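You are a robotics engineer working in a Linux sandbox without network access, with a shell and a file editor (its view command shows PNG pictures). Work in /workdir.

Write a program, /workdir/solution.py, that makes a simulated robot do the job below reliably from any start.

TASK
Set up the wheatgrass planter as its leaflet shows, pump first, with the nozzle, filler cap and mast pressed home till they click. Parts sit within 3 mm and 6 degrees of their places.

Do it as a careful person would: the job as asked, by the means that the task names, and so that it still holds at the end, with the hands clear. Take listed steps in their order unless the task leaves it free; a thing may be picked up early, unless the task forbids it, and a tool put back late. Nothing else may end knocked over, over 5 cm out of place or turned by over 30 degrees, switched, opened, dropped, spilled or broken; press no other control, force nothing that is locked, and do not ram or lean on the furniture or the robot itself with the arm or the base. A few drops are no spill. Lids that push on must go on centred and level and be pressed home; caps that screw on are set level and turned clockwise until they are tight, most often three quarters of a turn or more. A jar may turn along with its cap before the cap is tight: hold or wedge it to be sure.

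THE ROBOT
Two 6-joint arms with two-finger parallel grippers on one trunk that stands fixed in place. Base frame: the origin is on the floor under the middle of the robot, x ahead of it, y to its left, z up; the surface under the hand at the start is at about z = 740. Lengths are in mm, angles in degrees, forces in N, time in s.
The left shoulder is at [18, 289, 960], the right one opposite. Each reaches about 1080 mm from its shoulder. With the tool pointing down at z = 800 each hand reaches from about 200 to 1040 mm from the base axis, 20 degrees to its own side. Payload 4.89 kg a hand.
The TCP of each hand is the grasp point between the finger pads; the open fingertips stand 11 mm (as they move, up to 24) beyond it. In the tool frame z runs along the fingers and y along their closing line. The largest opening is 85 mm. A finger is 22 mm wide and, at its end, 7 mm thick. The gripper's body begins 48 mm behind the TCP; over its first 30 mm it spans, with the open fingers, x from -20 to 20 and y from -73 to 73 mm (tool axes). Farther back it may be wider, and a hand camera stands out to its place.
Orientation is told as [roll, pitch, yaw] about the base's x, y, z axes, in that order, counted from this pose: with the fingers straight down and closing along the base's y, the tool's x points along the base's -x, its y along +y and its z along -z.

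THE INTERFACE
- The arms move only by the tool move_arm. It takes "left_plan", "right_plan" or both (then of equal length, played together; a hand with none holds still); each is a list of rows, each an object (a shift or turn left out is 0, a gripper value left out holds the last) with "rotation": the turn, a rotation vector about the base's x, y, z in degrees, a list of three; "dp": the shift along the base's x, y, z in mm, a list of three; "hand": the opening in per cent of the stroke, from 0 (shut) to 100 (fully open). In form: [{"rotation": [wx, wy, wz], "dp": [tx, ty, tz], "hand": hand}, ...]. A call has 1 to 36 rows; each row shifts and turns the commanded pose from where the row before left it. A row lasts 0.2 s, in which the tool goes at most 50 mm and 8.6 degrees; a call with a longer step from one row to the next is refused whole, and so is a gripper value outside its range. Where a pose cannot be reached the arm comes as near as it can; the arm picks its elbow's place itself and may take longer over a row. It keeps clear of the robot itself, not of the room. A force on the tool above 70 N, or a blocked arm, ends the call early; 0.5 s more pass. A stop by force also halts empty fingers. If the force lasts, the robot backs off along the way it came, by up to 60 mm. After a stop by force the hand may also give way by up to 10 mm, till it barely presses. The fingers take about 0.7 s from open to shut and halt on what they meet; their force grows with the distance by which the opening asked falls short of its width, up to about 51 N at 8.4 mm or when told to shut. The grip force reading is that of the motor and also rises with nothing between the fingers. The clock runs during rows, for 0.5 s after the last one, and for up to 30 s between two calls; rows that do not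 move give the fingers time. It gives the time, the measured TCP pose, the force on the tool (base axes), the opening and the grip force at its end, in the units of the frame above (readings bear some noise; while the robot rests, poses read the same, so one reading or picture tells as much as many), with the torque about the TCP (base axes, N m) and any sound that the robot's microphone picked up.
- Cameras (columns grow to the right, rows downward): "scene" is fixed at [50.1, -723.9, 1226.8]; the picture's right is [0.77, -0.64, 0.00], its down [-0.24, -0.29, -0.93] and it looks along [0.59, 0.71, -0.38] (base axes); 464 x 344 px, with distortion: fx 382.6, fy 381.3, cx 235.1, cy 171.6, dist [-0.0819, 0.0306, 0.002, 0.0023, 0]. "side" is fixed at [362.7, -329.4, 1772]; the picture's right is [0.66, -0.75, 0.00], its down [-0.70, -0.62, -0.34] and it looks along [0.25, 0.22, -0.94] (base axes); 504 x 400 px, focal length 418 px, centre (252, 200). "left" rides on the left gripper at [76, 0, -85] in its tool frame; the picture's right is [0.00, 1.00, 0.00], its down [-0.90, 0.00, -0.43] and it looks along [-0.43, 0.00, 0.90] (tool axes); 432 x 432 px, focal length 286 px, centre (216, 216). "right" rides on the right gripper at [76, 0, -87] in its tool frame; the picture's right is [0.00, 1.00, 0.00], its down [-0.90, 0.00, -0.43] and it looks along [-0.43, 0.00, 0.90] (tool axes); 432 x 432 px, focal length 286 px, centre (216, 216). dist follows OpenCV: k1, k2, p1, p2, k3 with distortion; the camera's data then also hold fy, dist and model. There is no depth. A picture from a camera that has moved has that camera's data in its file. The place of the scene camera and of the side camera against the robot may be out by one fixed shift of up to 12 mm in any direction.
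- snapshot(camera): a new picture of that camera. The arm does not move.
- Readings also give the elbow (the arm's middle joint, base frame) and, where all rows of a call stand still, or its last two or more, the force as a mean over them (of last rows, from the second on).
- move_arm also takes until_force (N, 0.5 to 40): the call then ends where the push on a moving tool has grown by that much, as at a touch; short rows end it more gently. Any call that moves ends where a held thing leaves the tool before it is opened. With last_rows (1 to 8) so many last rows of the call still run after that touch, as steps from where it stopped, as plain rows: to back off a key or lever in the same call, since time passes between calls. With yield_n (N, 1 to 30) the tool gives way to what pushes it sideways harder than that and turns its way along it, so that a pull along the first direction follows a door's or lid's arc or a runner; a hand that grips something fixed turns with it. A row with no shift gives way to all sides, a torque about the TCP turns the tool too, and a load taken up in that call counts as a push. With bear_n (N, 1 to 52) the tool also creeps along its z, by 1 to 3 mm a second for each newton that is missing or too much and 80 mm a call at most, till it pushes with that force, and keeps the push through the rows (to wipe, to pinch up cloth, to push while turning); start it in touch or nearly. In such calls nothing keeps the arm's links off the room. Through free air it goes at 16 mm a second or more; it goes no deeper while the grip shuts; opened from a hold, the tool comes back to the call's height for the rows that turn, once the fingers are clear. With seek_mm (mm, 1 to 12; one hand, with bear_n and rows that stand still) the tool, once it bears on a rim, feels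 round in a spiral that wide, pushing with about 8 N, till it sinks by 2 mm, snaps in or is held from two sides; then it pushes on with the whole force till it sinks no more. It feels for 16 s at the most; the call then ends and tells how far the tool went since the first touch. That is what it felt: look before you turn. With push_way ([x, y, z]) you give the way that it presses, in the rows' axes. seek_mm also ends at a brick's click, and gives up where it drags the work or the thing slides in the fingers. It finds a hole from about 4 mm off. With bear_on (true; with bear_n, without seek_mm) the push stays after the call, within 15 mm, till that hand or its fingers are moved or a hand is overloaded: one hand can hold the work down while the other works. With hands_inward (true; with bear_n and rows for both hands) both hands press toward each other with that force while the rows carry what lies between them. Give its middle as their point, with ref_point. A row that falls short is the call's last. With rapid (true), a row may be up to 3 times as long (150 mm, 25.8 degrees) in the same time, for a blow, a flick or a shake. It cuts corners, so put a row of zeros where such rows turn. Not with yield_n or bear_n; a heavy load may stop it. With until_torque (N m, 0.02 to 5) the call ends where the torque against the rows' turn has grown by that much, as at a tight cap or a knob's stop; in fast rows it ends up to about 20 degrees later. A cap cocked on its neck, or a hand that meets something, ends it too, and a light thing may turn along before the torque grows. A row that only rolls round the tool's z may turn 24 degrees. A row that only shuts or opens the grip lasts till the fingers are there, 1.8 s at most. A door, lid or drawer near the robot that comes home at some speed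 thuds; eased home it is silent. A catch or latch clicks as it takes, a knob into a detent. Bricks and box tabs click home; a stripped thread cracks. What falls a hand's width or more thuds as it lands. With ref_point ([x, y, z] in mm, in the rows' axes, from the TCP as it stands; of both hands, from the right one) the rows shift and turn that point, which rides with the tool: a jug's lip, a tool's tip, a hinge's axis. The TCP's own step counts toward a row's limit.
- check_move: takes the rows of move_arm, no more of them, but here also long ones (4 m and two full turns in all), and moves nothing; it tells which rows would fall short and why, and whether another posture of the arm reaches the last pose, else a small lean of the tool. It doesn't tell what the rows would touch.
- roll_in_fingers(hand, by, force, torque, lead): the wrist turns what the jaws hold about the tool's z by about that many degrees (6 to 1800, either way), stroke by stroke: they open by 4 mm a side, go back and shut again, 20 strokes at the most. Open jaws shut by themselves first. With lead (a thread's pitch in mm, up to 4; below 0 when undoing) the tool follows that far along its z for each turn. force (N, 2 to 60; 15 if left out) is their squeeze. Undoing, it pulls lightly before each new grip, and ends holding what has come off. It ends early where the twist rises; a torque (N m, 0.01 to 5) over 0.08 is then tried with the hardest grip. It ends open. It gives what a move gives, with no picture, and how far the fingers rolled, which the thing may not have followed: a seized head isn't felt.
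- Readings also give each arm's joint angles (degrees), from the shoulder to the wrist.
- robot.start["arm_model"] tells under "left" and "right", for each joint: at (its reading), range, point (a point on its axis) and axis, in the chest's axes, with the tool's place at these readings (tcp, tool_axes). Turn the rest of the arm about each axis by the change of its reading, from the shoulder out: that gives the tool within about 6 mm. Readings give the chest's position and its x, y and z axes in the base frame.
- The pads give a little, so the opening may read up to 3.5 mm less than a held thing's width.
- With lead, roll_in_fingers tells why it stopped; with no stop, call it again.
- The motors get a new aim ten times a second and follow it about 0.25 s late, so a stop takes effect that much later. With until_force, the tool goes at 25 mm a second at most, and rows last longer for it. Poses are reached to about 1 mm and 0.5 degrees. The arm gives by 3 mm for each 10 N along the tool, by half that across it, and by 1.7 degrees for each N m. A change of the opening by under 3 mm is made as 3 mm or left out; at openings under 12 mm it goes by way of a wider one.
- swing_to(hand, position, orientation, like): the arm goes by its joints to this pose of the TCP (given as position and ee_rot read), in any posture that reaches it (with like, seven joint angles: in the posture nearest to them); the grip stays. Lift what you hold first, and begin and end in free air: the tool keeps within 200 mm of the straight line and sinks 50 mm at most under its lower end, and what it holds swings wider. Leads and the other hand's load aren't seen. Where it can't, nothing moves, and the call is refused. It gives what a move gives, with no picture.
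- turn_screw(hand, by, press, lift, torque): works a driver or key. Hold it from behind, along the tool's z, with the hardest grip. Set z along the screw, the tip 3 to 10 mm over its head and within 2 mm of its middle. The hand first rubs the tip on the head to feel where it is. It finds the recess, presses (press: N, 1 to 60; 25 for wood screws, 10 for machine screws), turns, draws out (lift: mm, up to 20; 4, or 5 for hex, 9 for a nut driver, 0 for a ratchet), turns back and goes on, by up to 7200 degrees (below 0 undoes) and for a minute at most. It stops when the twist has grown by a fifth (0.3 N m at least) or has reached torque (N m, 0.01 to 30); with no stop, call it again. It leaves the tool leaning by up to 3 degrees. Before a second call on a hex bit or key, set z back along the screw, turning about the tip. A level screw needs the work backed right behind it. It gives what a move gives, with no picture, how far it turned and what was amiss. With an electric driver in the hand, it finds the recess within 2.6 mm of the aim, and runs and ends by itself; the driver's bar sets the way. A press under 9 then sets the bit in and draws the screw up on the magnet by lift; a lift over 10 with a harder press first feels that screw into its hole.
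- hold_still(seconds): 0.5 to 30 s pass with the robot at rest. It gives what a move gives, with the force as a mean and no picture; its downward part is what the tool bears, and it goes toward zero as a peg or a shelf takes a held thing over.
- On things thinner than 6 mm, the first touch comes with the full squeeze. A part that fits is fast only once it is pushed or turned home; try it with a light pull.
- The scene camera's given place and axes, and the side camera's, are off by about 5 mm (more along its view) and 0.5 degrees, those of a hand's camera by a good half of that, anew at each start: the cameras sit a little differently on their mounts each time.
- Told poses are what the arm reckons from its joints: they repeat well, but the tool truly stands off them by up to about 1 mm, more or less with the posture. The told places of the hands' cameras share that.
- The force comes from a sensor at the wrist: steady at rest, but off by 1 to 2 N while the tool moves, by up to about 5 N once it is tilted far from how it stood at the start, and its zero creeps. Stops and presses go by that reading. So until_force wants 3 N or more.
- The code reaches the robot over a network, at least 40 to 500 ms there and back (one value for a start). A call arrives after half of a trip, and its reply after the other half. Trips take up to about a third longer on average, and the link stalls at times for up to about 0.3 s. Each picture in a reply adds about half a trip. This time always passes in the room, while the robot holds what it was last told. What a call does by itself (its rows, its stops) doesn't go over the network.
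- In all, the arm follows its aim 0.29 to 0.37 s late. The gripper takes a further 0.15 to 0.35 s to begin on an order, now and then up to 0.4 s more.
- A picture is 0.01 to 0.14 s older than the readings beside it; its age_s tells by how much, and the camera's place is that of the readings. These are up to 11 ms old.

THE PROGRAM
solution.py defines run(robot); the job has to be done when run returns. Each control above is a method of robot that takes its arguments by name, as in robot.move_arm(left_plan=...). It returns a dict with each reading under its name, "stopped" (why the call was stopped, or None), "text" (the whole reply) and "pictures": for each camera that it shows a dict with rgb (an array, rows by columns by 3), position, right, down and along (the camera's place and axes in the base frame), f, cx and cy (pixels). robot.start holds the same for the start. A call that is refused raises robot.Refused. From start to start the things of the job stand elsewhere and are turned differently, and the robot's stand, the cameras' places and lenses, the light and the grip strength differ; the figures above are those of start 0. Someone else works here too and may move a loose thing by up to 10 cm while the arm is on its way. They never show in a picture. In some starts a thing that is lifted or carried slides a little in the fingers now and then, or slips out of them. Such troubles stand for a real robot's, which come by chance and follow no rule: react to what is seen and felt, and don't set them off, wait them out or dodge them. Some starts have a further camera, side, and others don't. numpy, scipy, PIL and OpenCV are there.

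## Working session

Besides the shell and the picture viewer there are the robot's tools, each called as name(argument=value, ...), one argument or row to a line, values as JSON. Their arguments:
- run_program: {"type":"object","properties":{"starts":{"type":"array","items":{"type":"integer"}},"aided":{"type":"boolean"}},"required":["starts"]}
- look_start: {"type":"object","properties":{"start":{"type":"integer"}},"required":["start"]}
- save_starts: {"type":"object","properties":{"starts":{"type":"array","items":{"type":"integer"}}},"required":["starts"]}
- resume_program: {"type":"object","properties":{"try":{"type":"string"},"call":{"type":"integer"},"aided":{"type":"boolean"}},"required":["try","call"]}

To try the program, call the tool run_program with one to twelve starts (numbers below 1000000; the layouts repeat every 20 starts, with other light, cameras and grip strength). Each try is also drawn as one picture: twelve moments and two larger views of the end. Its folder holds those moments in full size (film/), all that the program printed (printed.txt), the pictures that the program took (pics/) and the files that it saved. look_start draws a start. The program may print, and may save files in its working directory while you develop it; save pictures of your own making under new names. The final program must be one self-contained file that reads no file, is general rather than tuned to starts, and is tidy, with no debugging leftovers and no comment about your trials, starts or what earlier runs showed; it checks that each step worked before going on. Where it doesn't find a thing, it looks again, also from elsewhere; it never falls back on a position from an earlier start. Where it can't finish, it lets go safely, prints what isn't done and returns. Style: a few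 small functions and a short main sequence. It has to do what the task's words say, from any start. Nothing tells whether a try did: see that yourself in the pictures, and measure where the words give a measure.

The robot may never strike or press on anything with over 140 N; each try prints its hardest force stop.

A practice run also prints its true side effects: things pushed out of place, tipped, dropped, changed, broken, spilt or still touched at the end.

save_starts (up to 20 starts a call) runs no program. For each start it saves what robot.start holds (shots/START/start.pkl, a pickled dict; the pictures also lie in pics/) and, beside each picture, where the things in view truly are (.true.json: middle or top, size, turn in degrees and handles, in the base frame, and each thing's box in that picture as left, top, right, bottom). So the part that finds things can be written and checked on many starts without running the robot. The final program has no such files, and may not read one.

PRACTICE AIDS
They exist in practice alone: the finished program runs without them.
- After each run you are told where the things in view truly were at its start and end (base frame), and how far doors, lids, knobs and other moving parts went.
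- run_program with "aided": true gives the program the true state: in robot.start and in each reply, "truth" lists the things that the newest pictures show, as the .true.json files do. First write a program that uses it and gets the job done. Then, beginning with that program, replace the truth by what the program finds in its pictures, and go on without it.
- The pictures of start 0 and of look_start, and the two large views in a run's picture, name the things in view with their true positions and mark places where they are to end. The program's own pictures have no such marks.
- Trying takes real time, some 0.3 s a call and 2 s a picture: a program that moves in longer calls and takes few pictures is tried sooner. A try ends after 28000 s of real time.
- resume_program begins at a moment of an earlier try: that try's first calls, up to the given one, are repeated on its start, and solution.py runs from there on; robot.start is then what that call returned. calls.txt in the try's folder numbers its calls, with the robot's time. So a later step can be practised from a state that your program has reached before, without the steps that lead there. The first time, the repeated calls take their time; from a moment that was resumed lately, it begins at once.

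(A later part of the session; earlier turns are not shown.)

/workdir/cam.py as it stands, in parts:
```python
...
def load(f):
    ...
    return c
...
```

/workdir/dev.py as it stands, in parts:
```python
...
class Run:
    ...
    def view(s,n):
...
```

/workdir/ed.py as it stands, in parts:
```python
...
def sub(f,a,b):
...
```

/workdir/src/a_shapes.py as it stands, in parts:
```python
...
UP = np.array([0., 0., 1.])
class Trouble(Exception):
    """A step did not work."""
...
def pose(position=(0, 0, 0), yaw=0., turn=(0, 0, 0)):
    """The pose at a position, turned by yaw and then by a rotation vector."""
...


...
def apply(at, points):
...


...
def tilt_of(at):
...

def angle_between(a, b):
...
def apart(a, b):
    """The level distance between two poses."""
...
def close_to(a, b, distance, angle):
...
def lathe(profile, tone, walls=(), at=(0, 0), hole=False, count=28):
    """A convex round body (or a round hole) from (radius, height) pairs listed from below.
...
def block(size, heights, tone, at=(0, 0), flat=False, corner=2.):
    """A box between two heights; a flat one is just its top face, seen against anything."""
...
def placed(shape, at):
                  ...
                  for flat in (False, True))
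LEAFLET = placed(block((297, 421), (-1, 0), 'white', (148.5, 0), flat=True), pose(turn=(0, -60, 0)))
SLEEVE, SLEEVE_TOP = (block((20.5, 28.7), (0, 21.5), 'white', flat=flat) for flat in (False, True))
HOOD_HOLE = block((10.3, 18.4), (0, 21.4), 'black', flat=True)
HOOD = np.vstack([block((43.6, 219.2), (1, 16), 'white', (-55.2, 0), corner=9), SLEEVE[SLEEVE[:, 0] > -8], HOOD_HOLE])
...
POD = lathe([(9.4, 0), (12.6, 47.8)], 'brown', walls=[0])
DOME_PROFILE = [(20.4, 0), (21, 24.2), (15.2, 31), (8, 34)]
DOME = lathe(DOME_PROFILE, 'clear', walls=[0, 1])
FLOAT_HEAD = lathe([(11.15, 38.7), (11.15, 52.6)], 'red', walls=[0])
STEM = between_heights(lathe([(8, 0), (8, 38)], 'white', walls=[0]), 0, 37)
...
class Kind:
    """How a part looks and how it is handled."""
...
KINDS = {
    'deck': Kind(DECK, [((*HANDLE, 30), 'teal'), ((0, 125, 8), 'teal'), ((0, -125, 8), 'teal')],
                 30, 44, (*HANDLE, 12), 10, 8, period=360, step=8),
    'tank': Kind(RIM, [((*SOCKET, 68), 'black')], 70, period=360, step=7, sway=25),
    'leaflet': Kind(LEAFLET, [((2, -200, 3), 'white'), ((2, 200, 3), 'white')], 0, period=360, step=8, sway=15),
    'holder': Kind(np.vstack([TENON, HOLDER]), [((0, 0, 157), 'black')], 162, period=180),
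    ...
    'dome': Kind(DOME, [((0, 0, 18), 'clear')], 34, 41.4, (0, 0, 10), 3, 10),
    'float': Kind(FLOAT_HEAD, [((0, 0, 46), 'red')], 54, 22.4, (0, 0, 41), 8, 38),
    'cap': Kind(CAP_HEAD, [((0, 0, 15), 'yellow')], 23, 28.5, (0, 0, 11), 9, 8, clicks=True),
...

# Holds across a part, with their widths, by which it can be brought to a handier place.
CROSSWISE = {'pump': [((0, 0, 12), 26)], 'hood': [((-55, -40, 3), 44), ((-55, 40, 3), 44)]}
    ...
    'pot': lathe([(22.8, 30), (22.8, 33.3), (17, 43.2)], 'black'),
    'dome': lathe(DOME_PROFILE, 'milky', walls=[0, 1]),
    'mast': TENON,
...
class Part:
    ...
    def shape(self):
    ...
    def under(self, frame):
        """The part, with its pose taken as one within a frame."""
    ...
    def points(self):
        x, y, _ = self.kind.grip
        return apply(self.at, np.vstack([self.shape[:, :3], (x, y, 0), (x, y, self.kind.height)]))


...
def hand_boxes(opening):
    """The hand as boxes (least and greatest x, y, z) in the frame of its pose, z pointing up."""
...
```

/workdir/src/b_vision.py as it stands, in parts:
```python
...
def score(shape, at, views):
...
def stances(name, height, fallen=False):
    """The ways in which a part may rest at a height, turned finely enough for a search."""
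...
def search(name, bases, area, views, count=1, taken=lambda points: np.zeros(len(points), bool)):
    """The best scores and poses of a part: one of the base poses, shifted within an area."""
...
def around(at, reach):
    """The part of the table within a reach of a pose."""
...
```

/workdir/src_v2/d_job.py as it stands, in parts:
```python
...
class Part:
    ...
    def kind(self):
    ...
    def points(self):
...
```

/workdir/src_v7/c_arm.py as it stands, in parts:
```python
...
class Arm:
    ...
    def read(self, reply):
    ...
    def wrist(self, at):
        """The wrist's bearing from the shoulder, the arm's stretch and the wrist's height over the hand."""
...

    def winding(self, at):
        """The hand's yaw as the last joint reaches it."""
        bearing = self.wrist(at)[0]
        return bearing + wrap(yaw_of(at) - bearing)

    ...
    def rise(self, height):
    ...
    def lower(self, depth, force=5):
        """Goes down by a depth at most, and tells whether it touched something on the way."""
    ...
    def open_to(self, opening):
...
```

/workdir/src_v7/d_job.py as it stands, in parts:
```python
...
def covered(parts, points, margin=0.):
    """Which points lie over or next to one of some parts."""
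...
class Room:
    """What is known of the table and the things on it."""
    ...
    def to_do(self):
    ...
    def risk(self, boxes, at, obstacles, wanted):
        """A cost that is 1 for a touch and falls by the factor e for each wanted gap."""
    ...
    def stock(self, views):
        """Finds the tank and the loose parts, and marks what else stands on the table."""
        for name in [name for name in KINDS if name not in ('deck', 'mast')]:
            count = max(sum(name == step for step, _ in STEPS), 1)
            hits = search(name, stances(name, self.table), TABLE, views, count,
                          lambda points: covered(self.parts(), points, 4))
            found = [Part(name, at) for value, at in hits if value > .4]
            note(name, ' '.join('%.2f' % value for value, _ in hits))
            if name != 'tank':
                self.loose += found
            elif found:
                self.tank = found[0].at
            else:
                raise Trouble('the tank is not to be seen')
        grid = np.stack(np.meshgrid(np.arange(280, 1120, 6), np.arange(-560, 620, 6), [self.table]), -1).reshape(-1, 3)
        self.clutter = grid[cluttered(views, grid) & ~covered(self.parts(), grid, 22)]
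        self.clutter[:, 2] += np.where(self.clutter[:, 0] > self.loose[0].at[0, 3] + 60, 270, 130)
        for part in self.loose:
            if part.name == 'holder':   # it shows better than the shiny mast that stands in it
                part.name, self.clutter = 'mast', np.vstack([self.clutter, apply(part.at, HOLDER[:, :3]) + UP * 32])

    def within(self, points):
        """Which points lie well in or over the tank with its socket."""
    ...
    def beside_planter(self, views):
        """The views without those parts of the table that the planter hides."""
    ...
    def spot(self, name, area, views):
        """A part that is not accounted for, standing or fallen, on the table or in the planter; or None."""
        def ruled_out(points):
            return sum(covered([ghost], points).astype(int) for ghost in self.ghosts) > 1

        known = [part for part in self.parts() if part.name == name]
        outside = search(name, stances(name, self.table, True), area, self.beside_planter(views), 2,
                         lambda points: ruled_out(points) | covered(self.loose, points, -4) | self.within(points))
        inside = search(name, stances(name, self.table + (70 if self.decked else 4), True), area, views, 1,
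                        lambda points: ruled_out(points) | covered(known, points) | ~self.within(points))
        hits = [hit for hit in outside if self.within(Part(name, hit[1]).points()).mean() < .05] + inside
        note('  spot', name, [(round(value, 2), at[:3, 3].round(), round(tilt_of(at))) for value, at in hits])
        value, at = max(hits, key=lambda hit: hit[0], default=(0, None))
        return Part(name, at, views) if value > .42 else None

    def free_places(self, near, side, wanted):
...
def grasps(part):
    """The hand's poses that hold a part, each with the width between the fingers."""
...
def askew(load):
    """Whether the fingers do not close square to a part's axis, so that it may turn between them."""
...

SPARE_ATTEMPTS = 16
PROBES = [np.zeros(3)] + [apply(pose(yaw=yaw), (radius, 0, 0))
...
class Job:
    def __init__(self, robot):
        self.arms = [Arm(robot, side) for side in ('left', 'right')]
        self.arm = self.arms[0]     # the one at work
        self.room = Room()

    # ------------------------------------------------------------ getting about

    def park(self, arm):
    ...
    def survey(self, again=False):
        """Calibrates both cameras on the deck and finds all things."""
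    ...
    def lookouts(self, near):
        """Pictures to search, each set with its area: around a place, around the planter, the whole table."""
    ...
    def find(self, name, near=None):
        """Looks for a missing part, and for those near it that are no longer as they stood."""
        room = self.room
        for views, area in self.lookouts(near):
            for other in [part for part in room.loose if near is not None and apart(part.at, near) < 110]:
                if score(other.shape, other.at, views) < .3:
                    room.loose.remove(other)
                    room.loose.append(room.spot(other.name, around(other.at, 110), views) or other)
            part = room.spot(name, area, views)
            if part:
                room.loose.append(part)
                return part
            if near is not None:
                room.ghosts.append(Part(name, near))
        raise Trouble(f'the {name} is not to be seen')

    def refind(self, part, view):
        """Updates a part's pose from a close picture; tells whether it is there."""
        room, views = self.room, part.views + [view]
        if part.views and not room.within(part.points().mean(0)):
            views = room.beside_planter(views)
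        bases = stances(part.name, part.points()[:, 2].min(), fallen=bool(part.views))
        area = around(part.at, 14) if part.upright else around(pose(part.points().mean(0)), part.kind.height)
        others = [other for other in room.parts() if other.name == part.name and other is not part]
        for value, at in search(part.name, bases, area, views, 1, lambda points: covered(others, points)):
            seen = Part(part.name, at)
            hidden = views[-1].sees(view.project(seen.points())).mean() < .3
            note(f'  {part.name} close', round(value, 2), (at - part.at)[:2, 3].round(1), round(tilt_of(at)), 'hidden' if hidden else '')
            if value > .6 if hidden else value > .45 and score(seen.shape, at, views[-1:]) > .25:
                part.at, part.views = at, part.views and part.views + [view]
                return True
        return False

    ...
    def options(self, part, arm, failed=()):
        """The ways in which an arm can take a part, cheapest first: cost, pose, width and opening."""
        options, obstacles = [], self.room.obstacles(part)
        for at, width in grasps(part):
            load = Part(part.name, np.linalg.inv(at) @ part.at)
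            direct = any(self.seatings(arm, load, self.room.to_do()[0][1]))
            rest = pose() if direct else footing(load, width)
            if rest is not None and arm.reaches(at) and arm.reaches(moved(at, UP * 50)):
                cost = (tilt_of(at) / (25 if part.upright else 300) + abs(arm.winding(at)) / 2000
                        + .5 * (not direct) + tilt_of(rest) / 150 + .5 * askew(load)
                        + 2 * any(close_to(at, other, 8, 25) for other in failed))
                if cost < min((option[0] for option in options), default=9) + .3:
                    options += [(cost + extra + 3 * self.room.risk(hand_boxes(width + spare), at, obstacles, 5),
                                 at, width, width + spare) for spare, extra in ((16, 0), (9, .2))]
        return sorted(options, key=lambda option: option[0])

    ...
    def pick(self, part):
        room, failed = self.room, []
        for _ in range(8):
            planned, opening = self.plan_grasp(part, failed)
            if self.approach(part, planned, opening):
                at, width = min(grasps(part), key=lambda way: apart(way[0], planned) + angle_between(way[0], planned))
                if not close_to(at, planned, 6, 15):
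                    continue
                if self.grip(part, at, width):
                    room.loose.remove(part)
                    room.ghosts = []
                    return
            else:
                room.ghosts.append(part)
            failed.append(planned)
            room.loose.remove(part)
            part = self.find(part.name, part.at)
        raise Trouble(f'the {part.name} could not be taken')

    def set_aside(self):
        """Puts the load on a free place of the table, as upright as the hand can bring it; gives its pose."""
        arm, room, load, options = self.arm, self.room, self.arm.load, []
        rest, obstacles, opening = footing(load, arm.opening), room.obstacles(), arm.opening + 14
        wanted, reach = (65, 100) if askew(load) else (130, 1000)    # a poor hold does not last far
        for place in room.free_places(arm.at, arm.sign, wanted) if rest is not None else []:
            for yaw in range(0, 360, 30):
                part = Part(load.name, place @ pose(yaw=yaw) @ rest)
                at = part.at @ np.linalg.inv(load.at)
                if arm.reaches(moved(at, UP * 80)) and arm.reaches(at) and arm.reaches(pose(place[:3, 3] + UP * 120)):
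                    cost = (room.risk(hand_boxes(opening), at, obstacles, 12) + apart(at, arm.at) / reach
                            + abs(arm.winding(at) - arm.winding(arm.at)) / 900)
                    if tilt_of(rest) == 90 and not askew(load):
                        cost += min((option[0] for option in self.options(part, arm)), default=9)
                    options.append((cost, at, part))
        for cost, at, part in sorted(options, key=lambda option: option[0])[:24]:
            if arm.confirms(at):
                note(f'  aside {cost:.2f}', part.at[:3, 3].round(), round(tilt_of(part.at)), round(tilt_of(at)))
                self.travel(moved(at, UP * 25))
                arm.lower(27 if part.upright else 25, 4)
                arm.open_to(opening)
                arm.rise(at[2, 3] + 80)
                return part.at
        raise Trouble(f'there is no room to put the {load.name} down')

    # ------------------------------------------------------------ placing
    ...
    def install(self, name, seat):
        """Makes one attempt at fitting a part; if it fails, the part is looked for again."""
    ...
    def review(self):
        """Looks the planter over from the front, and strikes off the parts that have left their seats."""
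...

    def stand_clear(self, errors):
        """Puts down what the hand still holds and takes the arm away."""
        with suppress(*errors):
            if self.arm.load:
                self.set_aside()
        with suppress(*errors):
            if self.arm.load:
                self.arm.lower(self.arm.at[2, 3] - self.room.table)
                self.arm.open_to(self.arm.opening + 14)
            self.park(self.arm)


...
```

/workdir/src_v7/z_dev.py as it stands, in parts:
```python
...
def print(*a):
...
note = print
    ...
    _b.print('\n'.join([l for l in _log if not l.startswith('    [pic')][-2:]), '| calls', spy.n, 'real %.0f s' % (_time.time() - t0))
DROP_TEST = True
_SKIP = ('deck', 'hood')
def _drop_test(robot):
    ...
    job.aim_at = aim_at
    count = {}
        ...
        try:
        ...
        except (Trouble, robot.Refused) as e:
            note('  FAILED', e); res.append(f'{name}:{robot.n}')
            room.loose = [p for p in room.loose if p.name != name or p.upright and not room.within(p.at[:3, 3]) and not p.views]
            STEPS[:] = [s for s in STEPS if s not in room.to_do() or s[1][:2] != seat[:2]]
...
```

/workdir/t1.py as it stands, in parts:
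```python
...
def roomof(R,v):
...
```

View /workdir/v/a.png

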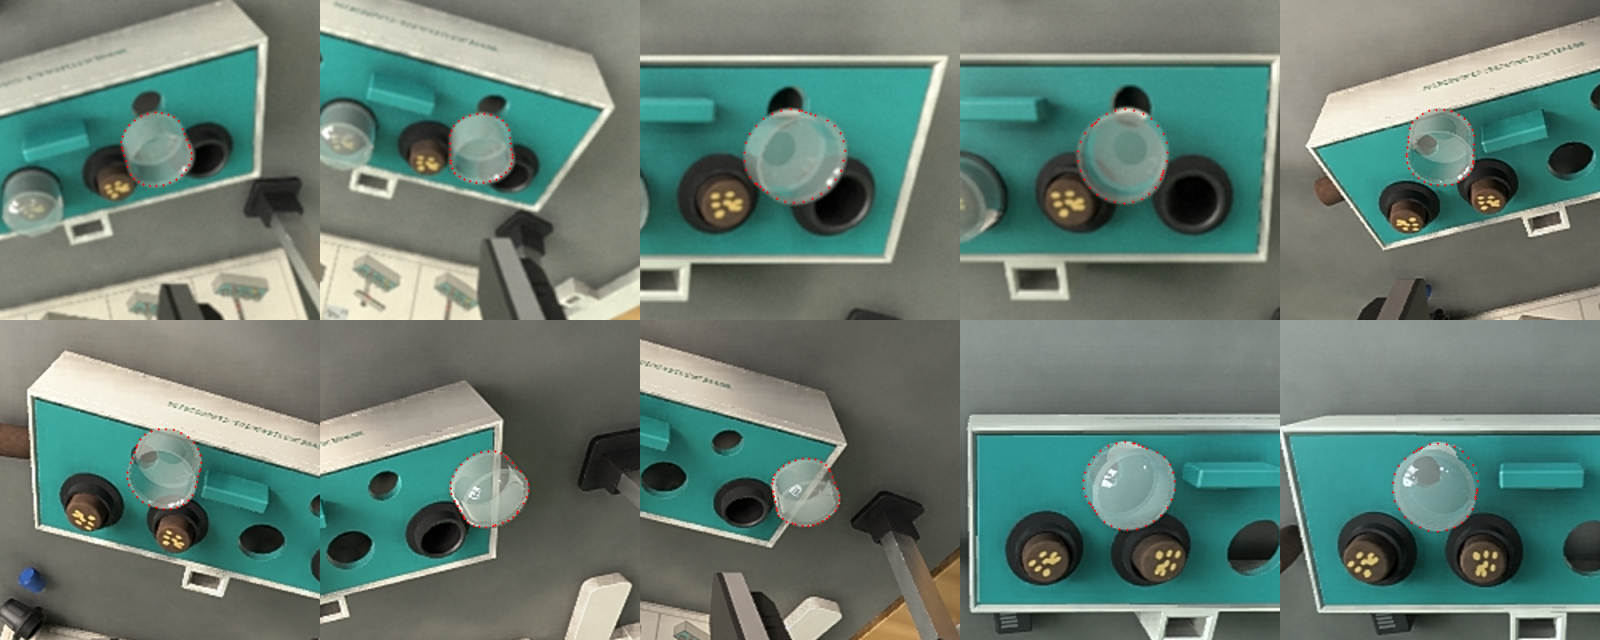

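```bash
cd /workdir && export OMP_NUM_THREADS=1 OPENBLAS_NUM_THREADS=1; python3 - <<'E'
from ed import *
# dome on deck
sub(A,"""DOME_PROFILE = [(20.4, 0), (21, 24.2), (15.2, 31), (8, 34)]
DOME = lathe(DOME_PROFILE, 'clear', walls=[0, 1])
""","""DOME, MILKY_DOME = (lathe([(20.4, 0), (21, 24.2), (15.2, 31), (8, 34)], tone, [0, 1]) for tone in ('clear', 'milky'))
""")
sub(A,"""    'dome': lathe(DOME_PROFILE, 'milky', walls=[0, 1]),""","""    'dome': MILKY_DOME,""")
sub(A,"""    'float': Kind(FLOAT_HEAD""","""    'milky dome': Kind(MILKY_DOME, [((0, 0, 18), 'milky')], 34),
    'float': Kind(FLOAT_HEAD""")
sub(A,"""# Holds across a part""","""# What a part looks like against the deck, where that is not as on the table.
ON_DECK = {'dome': 'milky dome'}

# Holds across a part""")
sub(D,"""        for name in [name for name in KINDS if name not in ('deck', 'mast')]:
""","""        for name in ('tank', 'leaflet', 'holder', 'hood', 'pot', 'pod', 'dome', 'float', 'cap', 'nozzle', 'pump'):
""")
# leaflet's face
sub(A,"""LEAFLET = placed(block((297, 421), (-1, 0), 'white', (148.5, 0), flat=True), pose(turn=(0, -60, 0)))
""","""LEAFLET = placed(block((297, 421), (-1, 0), 'white', (148.5, 0), flat=True), pose(turn=(0, -60, 0)))
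LEAFLET_FACE = np.array([(x, y, x * 3 ** .5) for x in range(10, 148, 10) for y in range(-200, 201, 20)])
""")
sub(A,"""        return apply(self.at, np.vstack([self.shape[:, :3], (x, y, 0), (x, y, self.kind.height)]))
""","""        inner = LEAFLET_FACE if self.name == 'leaflet' else [(x, y, 0), (x, y, self.kind.height)]
        return apply(self.at, np.vstack([self.shape[:, :3], inner]))
""")
sub(D,"270, 130)","270, 155)")
# spot and find
sub(D,'''        """A part that is not accounted for, standing or fallen, on the table or in the planter; or None."""
''','''        """The best score for a part that is not accounted for, on the table or in the planter, and that part."""
''')
sub(D,"""        inside = search(name, stances(name, self.table + (70 if self.decked else 4), True), area, views, 1,
                        lambda points: ruled_out(points) | covered(known, points) | ~self.within(points))
""","""        levels = [70] if self.decked else [4, 40] if name == 'nozzle' else [4]
        inside = search(ON_DECK.get(name, name), [at for z in levels for at in stances(name, self.table + z, True)], area,
                        views, 1, lambda points: ruled_out(points) | covered(known, points) | ~self.within(points))
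""")
sub(D,"""        return Part(name, at, views) if value > .42 else None
""","""        return value, Part(name, at, views)
""")
sub(D,'''        room = self.room
        for views, area in self.lookouts(near):
            for other in [part for part in room.loose if near is not None and apart(part.at, near) < 110]:
                if score(other.shape, other.at, views) < .3:
                    room.loose.remove(other)
                    room.loose.append(room.spot(other.name, around(other.at, 110), views) or other)
            part = room.spot(name, area, views)
            if part:
                room.loose.append(part)
                return part
            if near is not None:
                room.ghosts.append(Part(name, near))
        raise Trouble(f'the {name} is not to be seen')
''','''        room, sightings = self.room, []
        for views, area in self.lookouts(near):
            for other in [part for part in room.loose if near is not None and apart(part.at, near) < 110]:
                if score(other.shape, other.at, views) < .3:
                    room.loose.remove(other)
                    value, part = room.spot(other.name, around(other.at, 110), views)
                    room.loose.append(part if value > .5 else other)
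            value, part = room.spot(name, area, views)
            if value > .6:
                break
            if value > .42:
                sightings.append((value - (0 if near is None else apart(part.at, near) / 2000), part))
            elif near is not None:
                room.ghosts.append(Part(name, near))
        else:
            if not sightings:
                raise Trouble(f'the {name} is not to be seen')
            part = max(sightings, key=lambda sighting: sighting[0])[1]
        room.loose.append(part)
        return part
''')
sub(D,"""        room, views = self.room, part.views + [view]
        if part.views and not room.within(part.points().mean(0)):
            views = room.beside_planter(views)
""","""        room, views, name = self.room, part.views + [view], part.name
        if room.within(part.points().mean(0)):
            name = ON_DECK.get(name, name)
        elif part.views:
            views = room.beside_planter(views)
""")
sub(D,"""search(part.name, bases, area, views, 1, lambda points: covered(others, points)):
            seen = Part(part.name, at)
""","""search(name, bases, area, views, 1, lambda points: covered(others, points)):
            seen = Part(name, at)
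""")
E
grep -n "near is not None\|self.find(" src/d_job.py
```

```text
300:        if near is not None:
312:            for other in [part for part in room.loose if near is not None and apart(part.at, near) < 110]:
322:            elif near is not None:
471:            part = self.find(part.name, part.at)
627:        self.pick(known[0] if known else self.find(name))
631:                self.find(name, self.set_aside())
633:                self.find(name, room.tank @ target.at)
638:            self.find(name, drop.at)
647:                self.find(part.name, room.tank @ part.at)
```

```bash
cd /workdir && export OMP_NUM_THREADS=1 OPENBLAS_NUM_THREADS=1; python3 - <<'E'
from ed import *
sub(C,'''    def winding(self, at):''','''    def forearm(self, at):
        """A box round the forearm's end, and its frame; it hangs low if the hand points away from the robot."""
        bearing, _, height = self.wrist(at)
        frame = pose((*apply(at, UP * 242)[:2], at[2, 3] + height), bearing)
        return np.array([(-160, -40, *sorted((-45 * self.sign, 185 * self.sign)), -55, 55)]), frame

    def winding(self, at):''')
sub(D,"""                        + 2 * any(close_to(at, other, 8, 25) for other in failed))
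""","""                        + 2 * any(close_to(at, other, 8, 25) for other in failed)
                        + self.room.risk(*arm.forearm(at), obstacles, 12))
""")
sub(D,"""                    cost = (room.risk(hand_boxes(opening), at, obstacles, 12) + apart(at, arm.at) / reach
                            + abs(arm.winding(at) - arm.winding(arm.at)) / 900)
                    if tilt_of(rest) == 90 and not askew(load):
                        cost += min((option[0] for option in self.options(part, arm)), default=9)
""","""                    cost = (room.risk(hand_boxes(opening), at, obstacles, 12) + room.risk(*arm.forearm(at), obstacles, 12)
                            + apart(at, arm.at) / reach + abs(arm.winding(at) - arm.winding(arm.at)) / 900)
                    if not part.upright:    # it should lie so that it can be stood up next, and not as before
                        cost += min((option[0] for option in self.options(part, arm)), default=9)
                        cost += .5 * sum(close_to(part.at, earlier, 120, 45) for earlier in self.laid)
""")
sub(D,"""                arm.rise(at[2, 3] + 80)
                return part.at
""","""                arm.rise(at[2, 3] + 80)
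                self.laid.append(part.at)
                return part.at
""")
sub(D,"""        self.room = Room()
""","""        self.room = Room()
        self.laid = []              # the poses in which parts were set aside
""")
E
grep -n "def pick" -A22 src/d_job.py | head -5; cat > t5.py <<'E'
from t1 import *
class Fake:
    def __init__(s,R):
        import pickle; s.start=pickle.load(open(glob.glob('shots/*/start.pkl')[0],'rb'))
for r,n,name in (('028_start26',129,'nozzle'),('028_start26',542,'pod'),('028_start27',818,'cap')):
    R=Run(r); v=R.view(n); room=roomof(R,v); job=Job(Fake(R)); job.room=room; arm=job.arms[R.V[n]['side']=='right']; job.arm=arm
    part=min([p for p in room.loose if p.name==name],key=lambda p:apart(p.at,v.hand))
    t=time.time(); O=job.options(part,arm); print(r,name,'%.1fs'%(time.time()-t),len(O),[(round(c,2),round(tilt_of(a)),askew(part.under(np.linalg.inv(a)))) for c,a,w,o in O[:6]])
    c,at,w,o=O[0]; arm.at=arm.aim=at; arm.opening=w; arm.load=part.under(np.linalg.inv(at)); room.loose.remove(part)
    arm.confirms=lambda at:True; job.travel=lambda *a:0; arm.lower=arm.open_to=arm.rise=lambda *a:0
    t=time.time(); p=Part(name,job.set_aside()); print('%.1fs'%(time.time()-t),[(round(c,2),round(tilt_of(a))) for c,a,w,o in job.options(p,arm)[:3]])
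E
python3 t5.py
```

```text
457:    def pick(self, part):
458-        room, failed = self.room, []
459-        for _ in range(8):
460-            planned, opening = self.plan_grasp(part, failed)
461-            if self.approach(part, planned, opening):
028_start26 nozzle 1.0s 108 [(np.float64(1.12), 0, np.False_), (np.float64(1.12), 0, np.False_), (np.float64(1.13), 0, np.False_), (np.float64(1.13), 1, np.False_), (np.float64(1.14), 4, np.False_), (np.float64(1.15), 6, np.False_)]
  aside 1.06 [ 750. -145.  750.] 90 6
41.4s [(np.float64(0.71), 45), (np.float64(0.73), 50), (np.float64(0.8), 55)]
028_start26 pod 1.0s 70 [(np.float64(1.16), 0, np.False_), (np.float64(1.16), 0, np.False_), (np.float64(1.16), 1, np.False_), (np.float64(1.16), 0, np.False_), (np.float64(1.17), 1, np.False_), (np.float64(1.17), 6, np.False_)]
  aside 0.94 [ 708. -242.  752.] 90 4
62.4s [(np.float64(0.68), 40), (np.float64(0.69), 35), (np.float64(0.7), 45)]
028_start27 cap 1.9s 80 [(np.float64(1.11), 0, np.False_), (np.float64(1.11), 0, np.False_), (np.float64(1.11), 0, np.False_), (np.float64(1.11), 0, np.False_), (np.float64(1.11), 0, np.False_), (np.float64(1.12), 5, np.False_)]
  aside 0.72 [ 613. -179.  754.] 90 1
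108.9s [(np.float64(0.67), 40), (np.float64(0.87), 40), (np.float64(1.18), 1)]
```

```bash
cd /workdir && python3 - <<'E'
from ed import *
sub(D,"""                at, width = min(grasps(part), key=lambda way: apart(way[0], planned) + angle_between(way[0], planned))
""","""                at, width = min(grasps(part), key=lambda way: apart(way[0], planned) + angle_between(way[0], planned)
                                + 8 * askew(part.under(np.linalg.inv(way[0]))))
""")
s=open(D).read(); i=s.index("    def stand_clear(")
s=s[:i]+'''    def assemble(self):
        """Goes through the leaflet's steps, always taking the first one that is not done."""
        for _ in range(len(self.room.to_do()) + SPARE_ATTEMPTS):
            if self.room.to_do()[0][0] == 'mast':   # the last time at which the hand gets at the deck
                self.review()
            note(*self.room.to_do()[0])
            self.install(*self.room.to_do()[0])
            if not self.room.to_do():
                return

    def stand_clear(self, errors):
        """Puts down what the hand still holds and takes the arm away."""
        with suppress(*errors):
            if self.arm.load:
                self.set_aside()
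        with suppress(*errors):
            if self.arm.load:
                self.arm.lower(self.arm.at[2, 3] - self.room.table)
                self.arm.open_to(self.arm.opening + 14)
            self.park(self.arm)


def run(robot):
    job, errors = Job(robot), (Trouble, robot.Refused)
    for setbacks in range(3):
        try:
            if job.room.tank is None:
                job.survey(again=setbacks % 2)
            job.assemble()
            break
        except errors as trouble:
            print(f'Setback: {trouble}.')
        finally:
            job.stand_clear(errors)
    left = ', '.join(name for name, _ in job.room.to_do())
    print(f'Not in place: {left}.' if left else 'The planter is set up.')
'''
s=s.replace("SPARE_ATTEMPTS = 16","SPARE_ATTEMPTS = 20")
open(D,'w').write(s)
E
sed -i 's/^DROP_TEST = True/DROP_TEST = False/' src/z_dev.py; ./build.sh
```

```text
1539 solution.py
```

```bash
cd /workdir && python3 - <<'E'
from ed import *
sub(D,"""            if self.room.to_do()[0][0] == 'mast':   # the last time at which the hand gets at the deck
                self.review()
            note(*self.room.to_do()[0])
            self.install(*self.room.to_do()[0])
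            if not self.room.to_do():
                return
""","""            if not self.room.to_do():
                return
            if self.room.to_do()[0][0] == 'mast':   # after it the hand no longer gets at the deck
                self.review()
            note(*self.room.to_do()[0])
            self.install(*self.room.to_do()[0])
""")
sub('src/z_dev.py',"""            note('  FAILED', e); res.append(f'{name}:{robot.n}')
""","""            if count[name, seat] <= 7 and (name, seat, 1) not in count:
                note('  SETBACK', e); count[name, seat, 1] = 1; job.stand_clear((Trouble, robot.Refused)); continue
            note('  FAILED', e); res.append(f'{name}:{robot.n}')
""")
E
./build.sh
```

```text
1541 solution.py
```

run_program(
  starts=[44,45,46,47,48,49],
)

```text
start 44: the program ran to its end; ended at 949 s after 358 calls; force stops 0; side effects: none; picture: runs/029_start44/film.png
truly, at the start (base frame, mm): black water pump middle [572.0, -144.0, 759.0], turned -13.0 degrees; teal planter deck middle [737.0, 38.0, 755.0], turned -91.0 degrees; black net pot middle [498.0, -172.0, 761.0], turned 15.0 degrees; brown seed pod middle [494.0, -260.0, 764.0], turned 144.0 degrees; clear dome middle [356.0, 241.0, 757.0], turned -148.0 degrees; black net pot middle [584.0, -223.0, 761.0], turned 31.0 degrees; brown seed pod middle [570.0, -290.0, 764.0], turned 60.0 degrees; clear dome middle [595.0, 325.0, 757.0], turned -12.0 degrees; black net pot middle [867.0, -282.0, 761.0], turned -7.0 degrees; brown seed pod middle [739.0, -176.0, 764.0], turned -24.0 degrees; clear dome middle [446.0, 61.0, 757.0], turned 0.0 degrees; black net pot middle [307.0, -81.0, 761.0], turned -154.0 degrees; brown seed pod middle [629.0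, -134.0, 764.0], turned -99.0 degrees; clear dome middle [576.0, 239.0, 757.0], turned -172.0 degrees; red level float middle [749.0, -309.0, 767.0], turned -3.0 degrees; white lamp hood middle [870.0, 375.0, 750.0], turned -147.0 degrees
truly, at the end (base frame, mm): black water pump middle [551.0, 51.0, 764.0], turned -90.0 degrees; teal planter deck middle [575.0, 51.0, 817.0], turned -90.0 degrees; black net pot middle [590.0, 147.0, 801.0], turned -148.0 degrees; brown seed pod middle [588.0, 18.0, 807.0], turned -167.0 degrees; clear dome middle [590.0, 82.0, 830.0], turned -101.0 degrees; black net pot middle [589.0, 18.0, 801.0], turned 101.0 degrees; brown seed pod middle [589.0, -46.0, 807.0], turned 60.0 degrees; clear dome middle [589.0, 147.0, 830.0], turned -58.0 degrees; black net pot middle [589.0, -45.0, 801.0], turned 3.0 degrees; brown seed pod middle [589.0, 82.0, 807.0], turned -24.0 degrees; clear dome middle [589.0, -46.0, 830.0], turned 0.0 degrees; black net pot middle [590.0, 82.0, 801.0], turned -154.0 degrees; brown seed pod middle [590.0, 146.0, 807.0], turned -20.0 degrees; clear dome middle [588.0, 18.0, 830.0], turned -127.0 degrees; red level float middle [544.0, -14.0, 799.0], turned 84.0 degrees; white lamp hood middle [611.0, 50.0, 920.0], turned -90.0 degrees
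  seated 1.00 [-0.4 -1. ]
The planter is set up. | calls 358 real 1552 s

start 45: the program ran to its end; ended at 3518 s after 1321 calls; force stops 0; side effects: none; picture: runs/029_start45/film.png
truly, at the start (base frame, mm): black water pump middle [788.0, -97.0, 759.0], turned 126.0 degrees; teal planter deck middle [782.0, 85.0, 755.0], turned -90.0 degrees; black net pot middle [753.0, -185.0, 761.0], turned 176.0 degrees; brown seed pod middle [513.0, 92.0, 764.0], turned 53.0 degrees; clear dome middle [560.0, 366.0, 757.0], turned -48.0 degrees; black net pot middle [574.0, -101.0, 761.0], turned -107.0 degrees; brown seed pod middle [375.0, 60.0, 764.0], turned -48.0 degrees; clear dome middle [428.0, 126.0, 757.0], turned 126.0 degrees; black net pot middle [823.0, -166.0, 761.0], turned -106.0 degrees; brown seed pod middle [636.0, -92.0, 764.0], turned -102.0 degrees; clear dome middle [462.0, 379.0, 757.0], turned 124.0 degrees; black net pot middle [402.0, -128.0, 761.0], turned 68.0 degrees; brown seed pod middle [841.0, -271.0, 764.0], turned 118.0 degrees; clear dome middle [510.0, 176.0, 757.0], turned 145.0 degrees; red level float middle [682.0, -174.0, 767.0], turned -162.0 degrees; white lamp hood middle [821.0, 397.0, 750.0], turned -174.0 degrees
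truly, at the end (base frame, mm): black water pump middle [601.0, 100.0, 764.0], turned 89.0 degrees; teal planter deck middle [626.0, 99.0, 817.0], turned -90.0 degrees; black net pot middle [639.0, 4.0, 801.0], turned 176.0 degrees; brown seed pod middle [639.0, 132.0, 807.0], turned 52.0 degrees; clear dome middle [639.0, 132.0, 830.0], turned -95.0 degrees; black net pot middle [640.0, 131.0, 801.0], turned -104.0 degrees; brown seed pod middle [641.0, 68.0, 807.0], turned -47.0 degrees; clear dome middle [639.0, 4.0, 830.0], turned 126.0 degrees; black net pot middle [640.0, 195.0, 801.0], turned -66.0 degrees; brown seed pod middle [640.0, 195.0, 807.0], turned -77.0 degrees; clear dome middle [640.0, 195.0, 830.0], turned -10.0 degrees; black net pot middle [640.0, 67.0, 801.0], turned 69.0 degrees; brown seed pod middle [638.0, 4.0, 807.0], turned -152.0 degrees; clear dome middle [640.0, 68.0, 830.0], turned 100.0 degrees; red level float middle [594.0, 36.0, 799.0], turned -162.0 degrees; white lamp hood middle [661.0, 100.0, 920.0], turned -90.0 degrees
  seated 0.94 [0.1 0.4]
The planter is set up. | calls 1321 real 5138 s

start 46: the program ran to its end; ended at 1001 s after 416 calls; force stops 0; side effects: none; picture: runs/029_start46/film.png
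truly, at the start (base frame, mm): black water pump middle [500.0, -143.0, 759.0], turned -35.0 degrees; teal planter deck middle [734.0, 77.0, 755.0], turned -91.0 degrees; black net pot middle [435.0, 54.0, 761.0], turned -70.0 degrees; brown seed pod middle [470.0, -11.0, 764.0], turned -15.0 degrees; clear dome middle [544.0, 268.0, 757.0], turned 45.0 degrees; black net pot middle [846.0, -324.0, 761.0], turned 94.0 degrees; brown seed pod middle [635.0, -303.0, 764.0], turned 95.0 degrees; clear dome middle [415.0, 259.0, 757.0], turned 78.0 degrees; black net pot middle [668.0, -158.0, 761.0], turned 104.0 degrees; brown seed pod middle [833.0, -240.0, 764.0], turned 98.0 degrees; clear dome middle [417.0, 334.0, 757.0], turned 46.0 degrees; black net pot middle [722.0, -255.0, 761.0], turned -134.0 degrees; brown seed pod middle [608.0, -256.0, 764.0], turned 79.0 degrees; clear dome middle [446.0, 121.0, 757.0], turned 3.0 degrees; red level float middle [563.0, -208.0, 767.0], turned 162.0 degrees; white lamp hood middle [872.0, 350.0, 750.0], turned -3.0 degrees
truly, at the end (base frame, mm): black water pump middle [550.0, 50.0, 764.0], turned -90.0 degrees; teal planter deck middle [575.0, 49.0, 817.0], turned -90.0 degrees; black net pot middle [589.0, 146.0, 801.0], turned -11.0 degrees; brown seed pod middle [589.0, 146.0, 807.0], turned -14.0 degrees; clear dome middle [590.0, 81.0, 830.0], turned 38.0 degrees; black net pot middle [588.0, -47.0, 801.0], turned 15.0 degrees; brown seed pod middle [587.0, -46.0, 807.0], turned 174.0 degrees; clear dome middle [588.0, 17.0, 830.0], turned 93.0 degrees; black net pot middle [590.0, 81.0, 801.0], turned 23.0 degrees; brown seed pod middle [589.0, 81.0, 807.0], turned 7.0 degrees; clear dome middle [589.0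, 145.0, 830.0], turned -89.0 degrees; black net pot middle [589.0, 16.0, 801.0], turned -115.0 degrees; brown seed pod middle [589.0, 16.0, 807.0], turned 129.0 degrees; clear dome middle [588.0, -46.0, 830.0], turned 3.0 degrees; red level float middle [543.0, -15.0, 799.0], turned 171.0 degrees; white lamp hood middle [611.0, 49.0, 920.0], turned -89.0 degrees
  seated 1.00 [-0.5 -0.8]
The planter is set up. | calls 416 real 1626 s

start 47: the program ran to its end; ended at 832 s after 324 calls; force stops 0; side effects: none; picture: runs/029_start47/film.png
truly, at the start (base frame, mm): black water pump middle [508.0, -164.0, 759.0], turned -11.0 degrees; teal planter deck middle [735.0, 97.0, 755.0], turned -88.0 degrees; black net pot middle [474.0, -81.0, 761.0], turned -105.0 degrees; brown seed pod middle [351.0, -96.0, 764.0], turned -37.0 degrees; clear dome middle [431.0, 161.0, 757.0], turned 136.0 degrees; black net pot middle [730.0, -194.0, 761.0], turned -54.0 degrees; brown seed pod middle [756.0, -80.0, 764.0], turned 124.0 degrees; clear dome middle [759.0, 311.0, 757.0], turned 179.0 degrees; black net pot middle [423.0, 21.0, 761.0], turned -85.0 degrees; brown seed pod middle [428.0, -243.0, 764.0], turned 114.0 degrees; clear dome middle [454.0, 362.0, 757.0], turned -21.0 degrees; black net pot middle [572.0, -120.0, 761.0], turned 76.0 degrees; brown seed pod middle [845.0, -205.0, 764.0], turned 45.0 degrees; clear dome middle [410.0, 275.0, 757.0], turned 76.0 degrees; red level float middle [588.0, -180.0, 767.0], turned -98.0 degrees; white lamp hood middle [755.0, 397.0, 750.0], turned -180.0 degrees
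truly, at the end (base frame, mm): black water pump middle [552.0, 100.0, 764.0], turned -90.0 degrees; teal planter deck middle [576.0, 99.0, 817.0], turned -90.0 degrees; black net pot middle [589.0, 132.0, 801.0], turned -16.0 degrees; brown seed pod middle [589.0, 133.0, 807.0], turned -45.0 degrees; clear dome middle [589.0, 4.0, 830.0], turned 135.0 degrees; black net pot middle [590.0, 4.0, 801.0], turned -56.0 degrees; brown seed pod middle [589.0, 195.0, 807.0], turned 118.0 degrees; clear dome middle [589.0, 132.0, 830.0], turned -166.0 degrees; black net pot middle [589.0, 196.0, 801.0], turned -83.0 degrees; brown seed pod middle [589.0, 4.0, 807.0], turned 115.0 degrees; clear dome middle [589.0, 196.0, 830.0], turned -66.0 degrees; black net pot middle [589.0, 66.0, 801.0], turned 101.0 degrees; brown seed pod middle [590.0, 66.0, 807.0], turned -26.0 degrees; clear dome middle [589.0, 68.0, 830.0], turned 122.0 degrees; red level float middle [544.0, 35.0, 799.0], turned -98.0 degrees; white lamp hood middle [611.0, 100.0, 920.0], turned -90.0 degrees
  seated 1.00 [0.6 0.4]
The planter is set up. | calls 324 real 1277 s

start 48: the program ran to its end; ended at 751 s after 313 calls; force stops 0; side effects: none; picture: runs/029_start48/film.png
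truly, at the start (base frame, mm): black water pump middle [446.0, -208.0, 759.0], turned 22.0 degrees; teal planter deck middle [733.0, 7.0, 755.0], turned -92.0 degrees; black net pot middle [670.0, -185.0, 761.0], turned -80.0 degrees; brown seed pod middle [460.0, -137.0, 764.0], turned -80.0 degrees; clear dome middle [520.0, 192.0, 757.0], turned 134.0 degrees; black net pot middle [808.0, -356.0, 761.0], turned 26.0 degrees; brown seed pod middle [784.0, -196.0, 764.0], turned -109.0 degrees; clear dome middle [488.0, 300.0, 757.0], turned 18.0 degrees; black net pot middle [474.0, -277.0, 761.0], turned -102.0 degrees; brown seed pod middle [468.0, -359.0, 764.0], turned 16.0 degrees; clear dome middle [367.0, 221.0, 757.0], turned 162.0 degrees; black net pot middle [657.0, -341.0, 761.0], turned 9.0 degrees; brown seed pod middle [536.0, -182.0, 764.0], turned -32.0 degrees; clear dome middle [418.0, -8.0, 757.0], turned -71.0 degrees; red level float middle [779.0, -285.0, 767.0], turned 12.0 degrees; white lamp hood middle [825.0, 284.0, 750.0], turned 179.0 degrees
truly, at the end (base frame, mm): black water pump middle [551.0, 0.0, 764.0], turned 91.0 degrees; teal planter deck middle [576.0, 0.0, 817.0], turned -90.0 degrees; black net pot middle [590.0, 96.0, 801.0], turned -71.0 degrees; brown seed pod middle [590.0, 96.0, 807.0], turned -81.0 degrees; clear dome middle [589.0, -33.0, 830.0], turned -126.0 degrees; black net pot middle [589.0, -96.0, 801.0], turned -44.0 degrees; brown seed pod middle [590.0, -33.0, 807.0], turned -111.0 degrees; clear dome middle [589.0, 96.0, 830.0], turned -27.0 degrees; black net pot middle [590.0, 32.0, 801.0], turned -102.0 degrees; brown seed pod middle [590.0, -96.0, 807.0], turned 46.0 degrees; clear dome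 middle [589.0, 31.0, 830.0], turned 132.0 degrees; black net pot middle [589.0, -33.0, 801.0], turned 106.0 degrees; brown seed pod middle [589.0, 32.0, 807.0], turned 58.0 degrees; clear dome middle [589.0, -97.0, 830.0], turned -71.0 degrees; red level float middle [544.0, -64.0, 799.0], turned 32.0 degrees; white lamp hood middle [611.0, 0.0, 920.0], turned -91.0 degrees
  seated 0.98 [0.4 0.8]
The planter is set up. | calls 313 real 1251 s

start 49: the program ran to its end; ended at 725 s after 324 calls; force stops 0; side effects: none; picture: runs/029_start49/film.png
truly, at the start (base frame, mm): black water pump middle [859.0, -207.0, 759.0], turned -3.0 degrees; teal planter deck middle [740.0, 50.0, 755.0], turned -90.0 degrees; black net pot middle [436.0, -146.0, 761.0], turned 121.0 degrees; brown seed pod middle [388.0, -232.0, 764.0], turned -63.0 degrees; clear dome middle [398.0, -69.0, 757.0], turned 88.0 degrees; black net pot middle [660.0, -168.0, 761.0], turned -39.0 degrees; brown seed pod middle [697.0, -295.0, 764.0], turned -106.0 degrees; clear dome middle [526.0, 298.0, 757.0], turned 147.0 degrees; black net pot middle [907.0, -281.0, 761.0], turned -82.0 degrees; brown seed pod middle [475.0, -222.0, 764.0], turned -65.0 degrees; clear dome middle [419.0, 86.0, 757.0], turned -83.0 degrees; black net pot middle [564.0, -248.0, 761.0], turned 84.0 degrees; brown seed pod middle [810.0, -263.0, 764.0], turned 89.0 degrees; clear dome middle [316.0, 158.0, 757.0], turned -4.0 degrees; red level float middle [670.0, -247.0, 767.0], turned -37.0 degrees; white lamp hood middle [776.0, 346.0, 750.0], turned 180.0 degrees
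truly, at the end (base frame, mm): black water pump middle [551.0, 49.0, 764.0], turned -90.0 degrees; teal planter deck middle [576.0, 49.0, 817.0], turned -90.0 degrees; black net pot middle [589.0, 145.0, 801.0], turned 123.0 degrees; brown seed pod middle [589.0, 82.0, 807.0], turned -63.0 degrees; clear dome middle [590.0, -47.0, 830.0], turned 87.0 degrees; black net pot middle [589.0, 81.0, 801.0], turned -11.0 degrees; brown seed pod middle [591.0, -49.0, 807.0], turned 164.0 degrees; clear dome middle [589.0, 145.0, 830.0], turned 178.0 degrees; black net pot middle [590.0, -48.0, 801.0], turned -81.0 degrees; brown seed pod middle [589.0, 145.0, 807.0], turned -65.0 degrees; clear dome middle [589.0, 17.0, 830.0], turned -128.0 degrees; black net pot middle [589.0, 17.0, 801.0], turned 82.0 degrees; brown seed pod middle [589.0, 18.0, 807.0], turned 60.0 degrees; clear dome middle [589.0, 81.0, 830.0], turned 41.0 degrees; red level float middle [545.0, -16.0, 799.0], turned -27.0 degrees; white lamp hood middle [611.0, 50.0, 920.0], turned -90.0 degrees
  seated 0.96 [ 0.3 -0. ]
The planter is set up. | calls 324 real 1288 s
```

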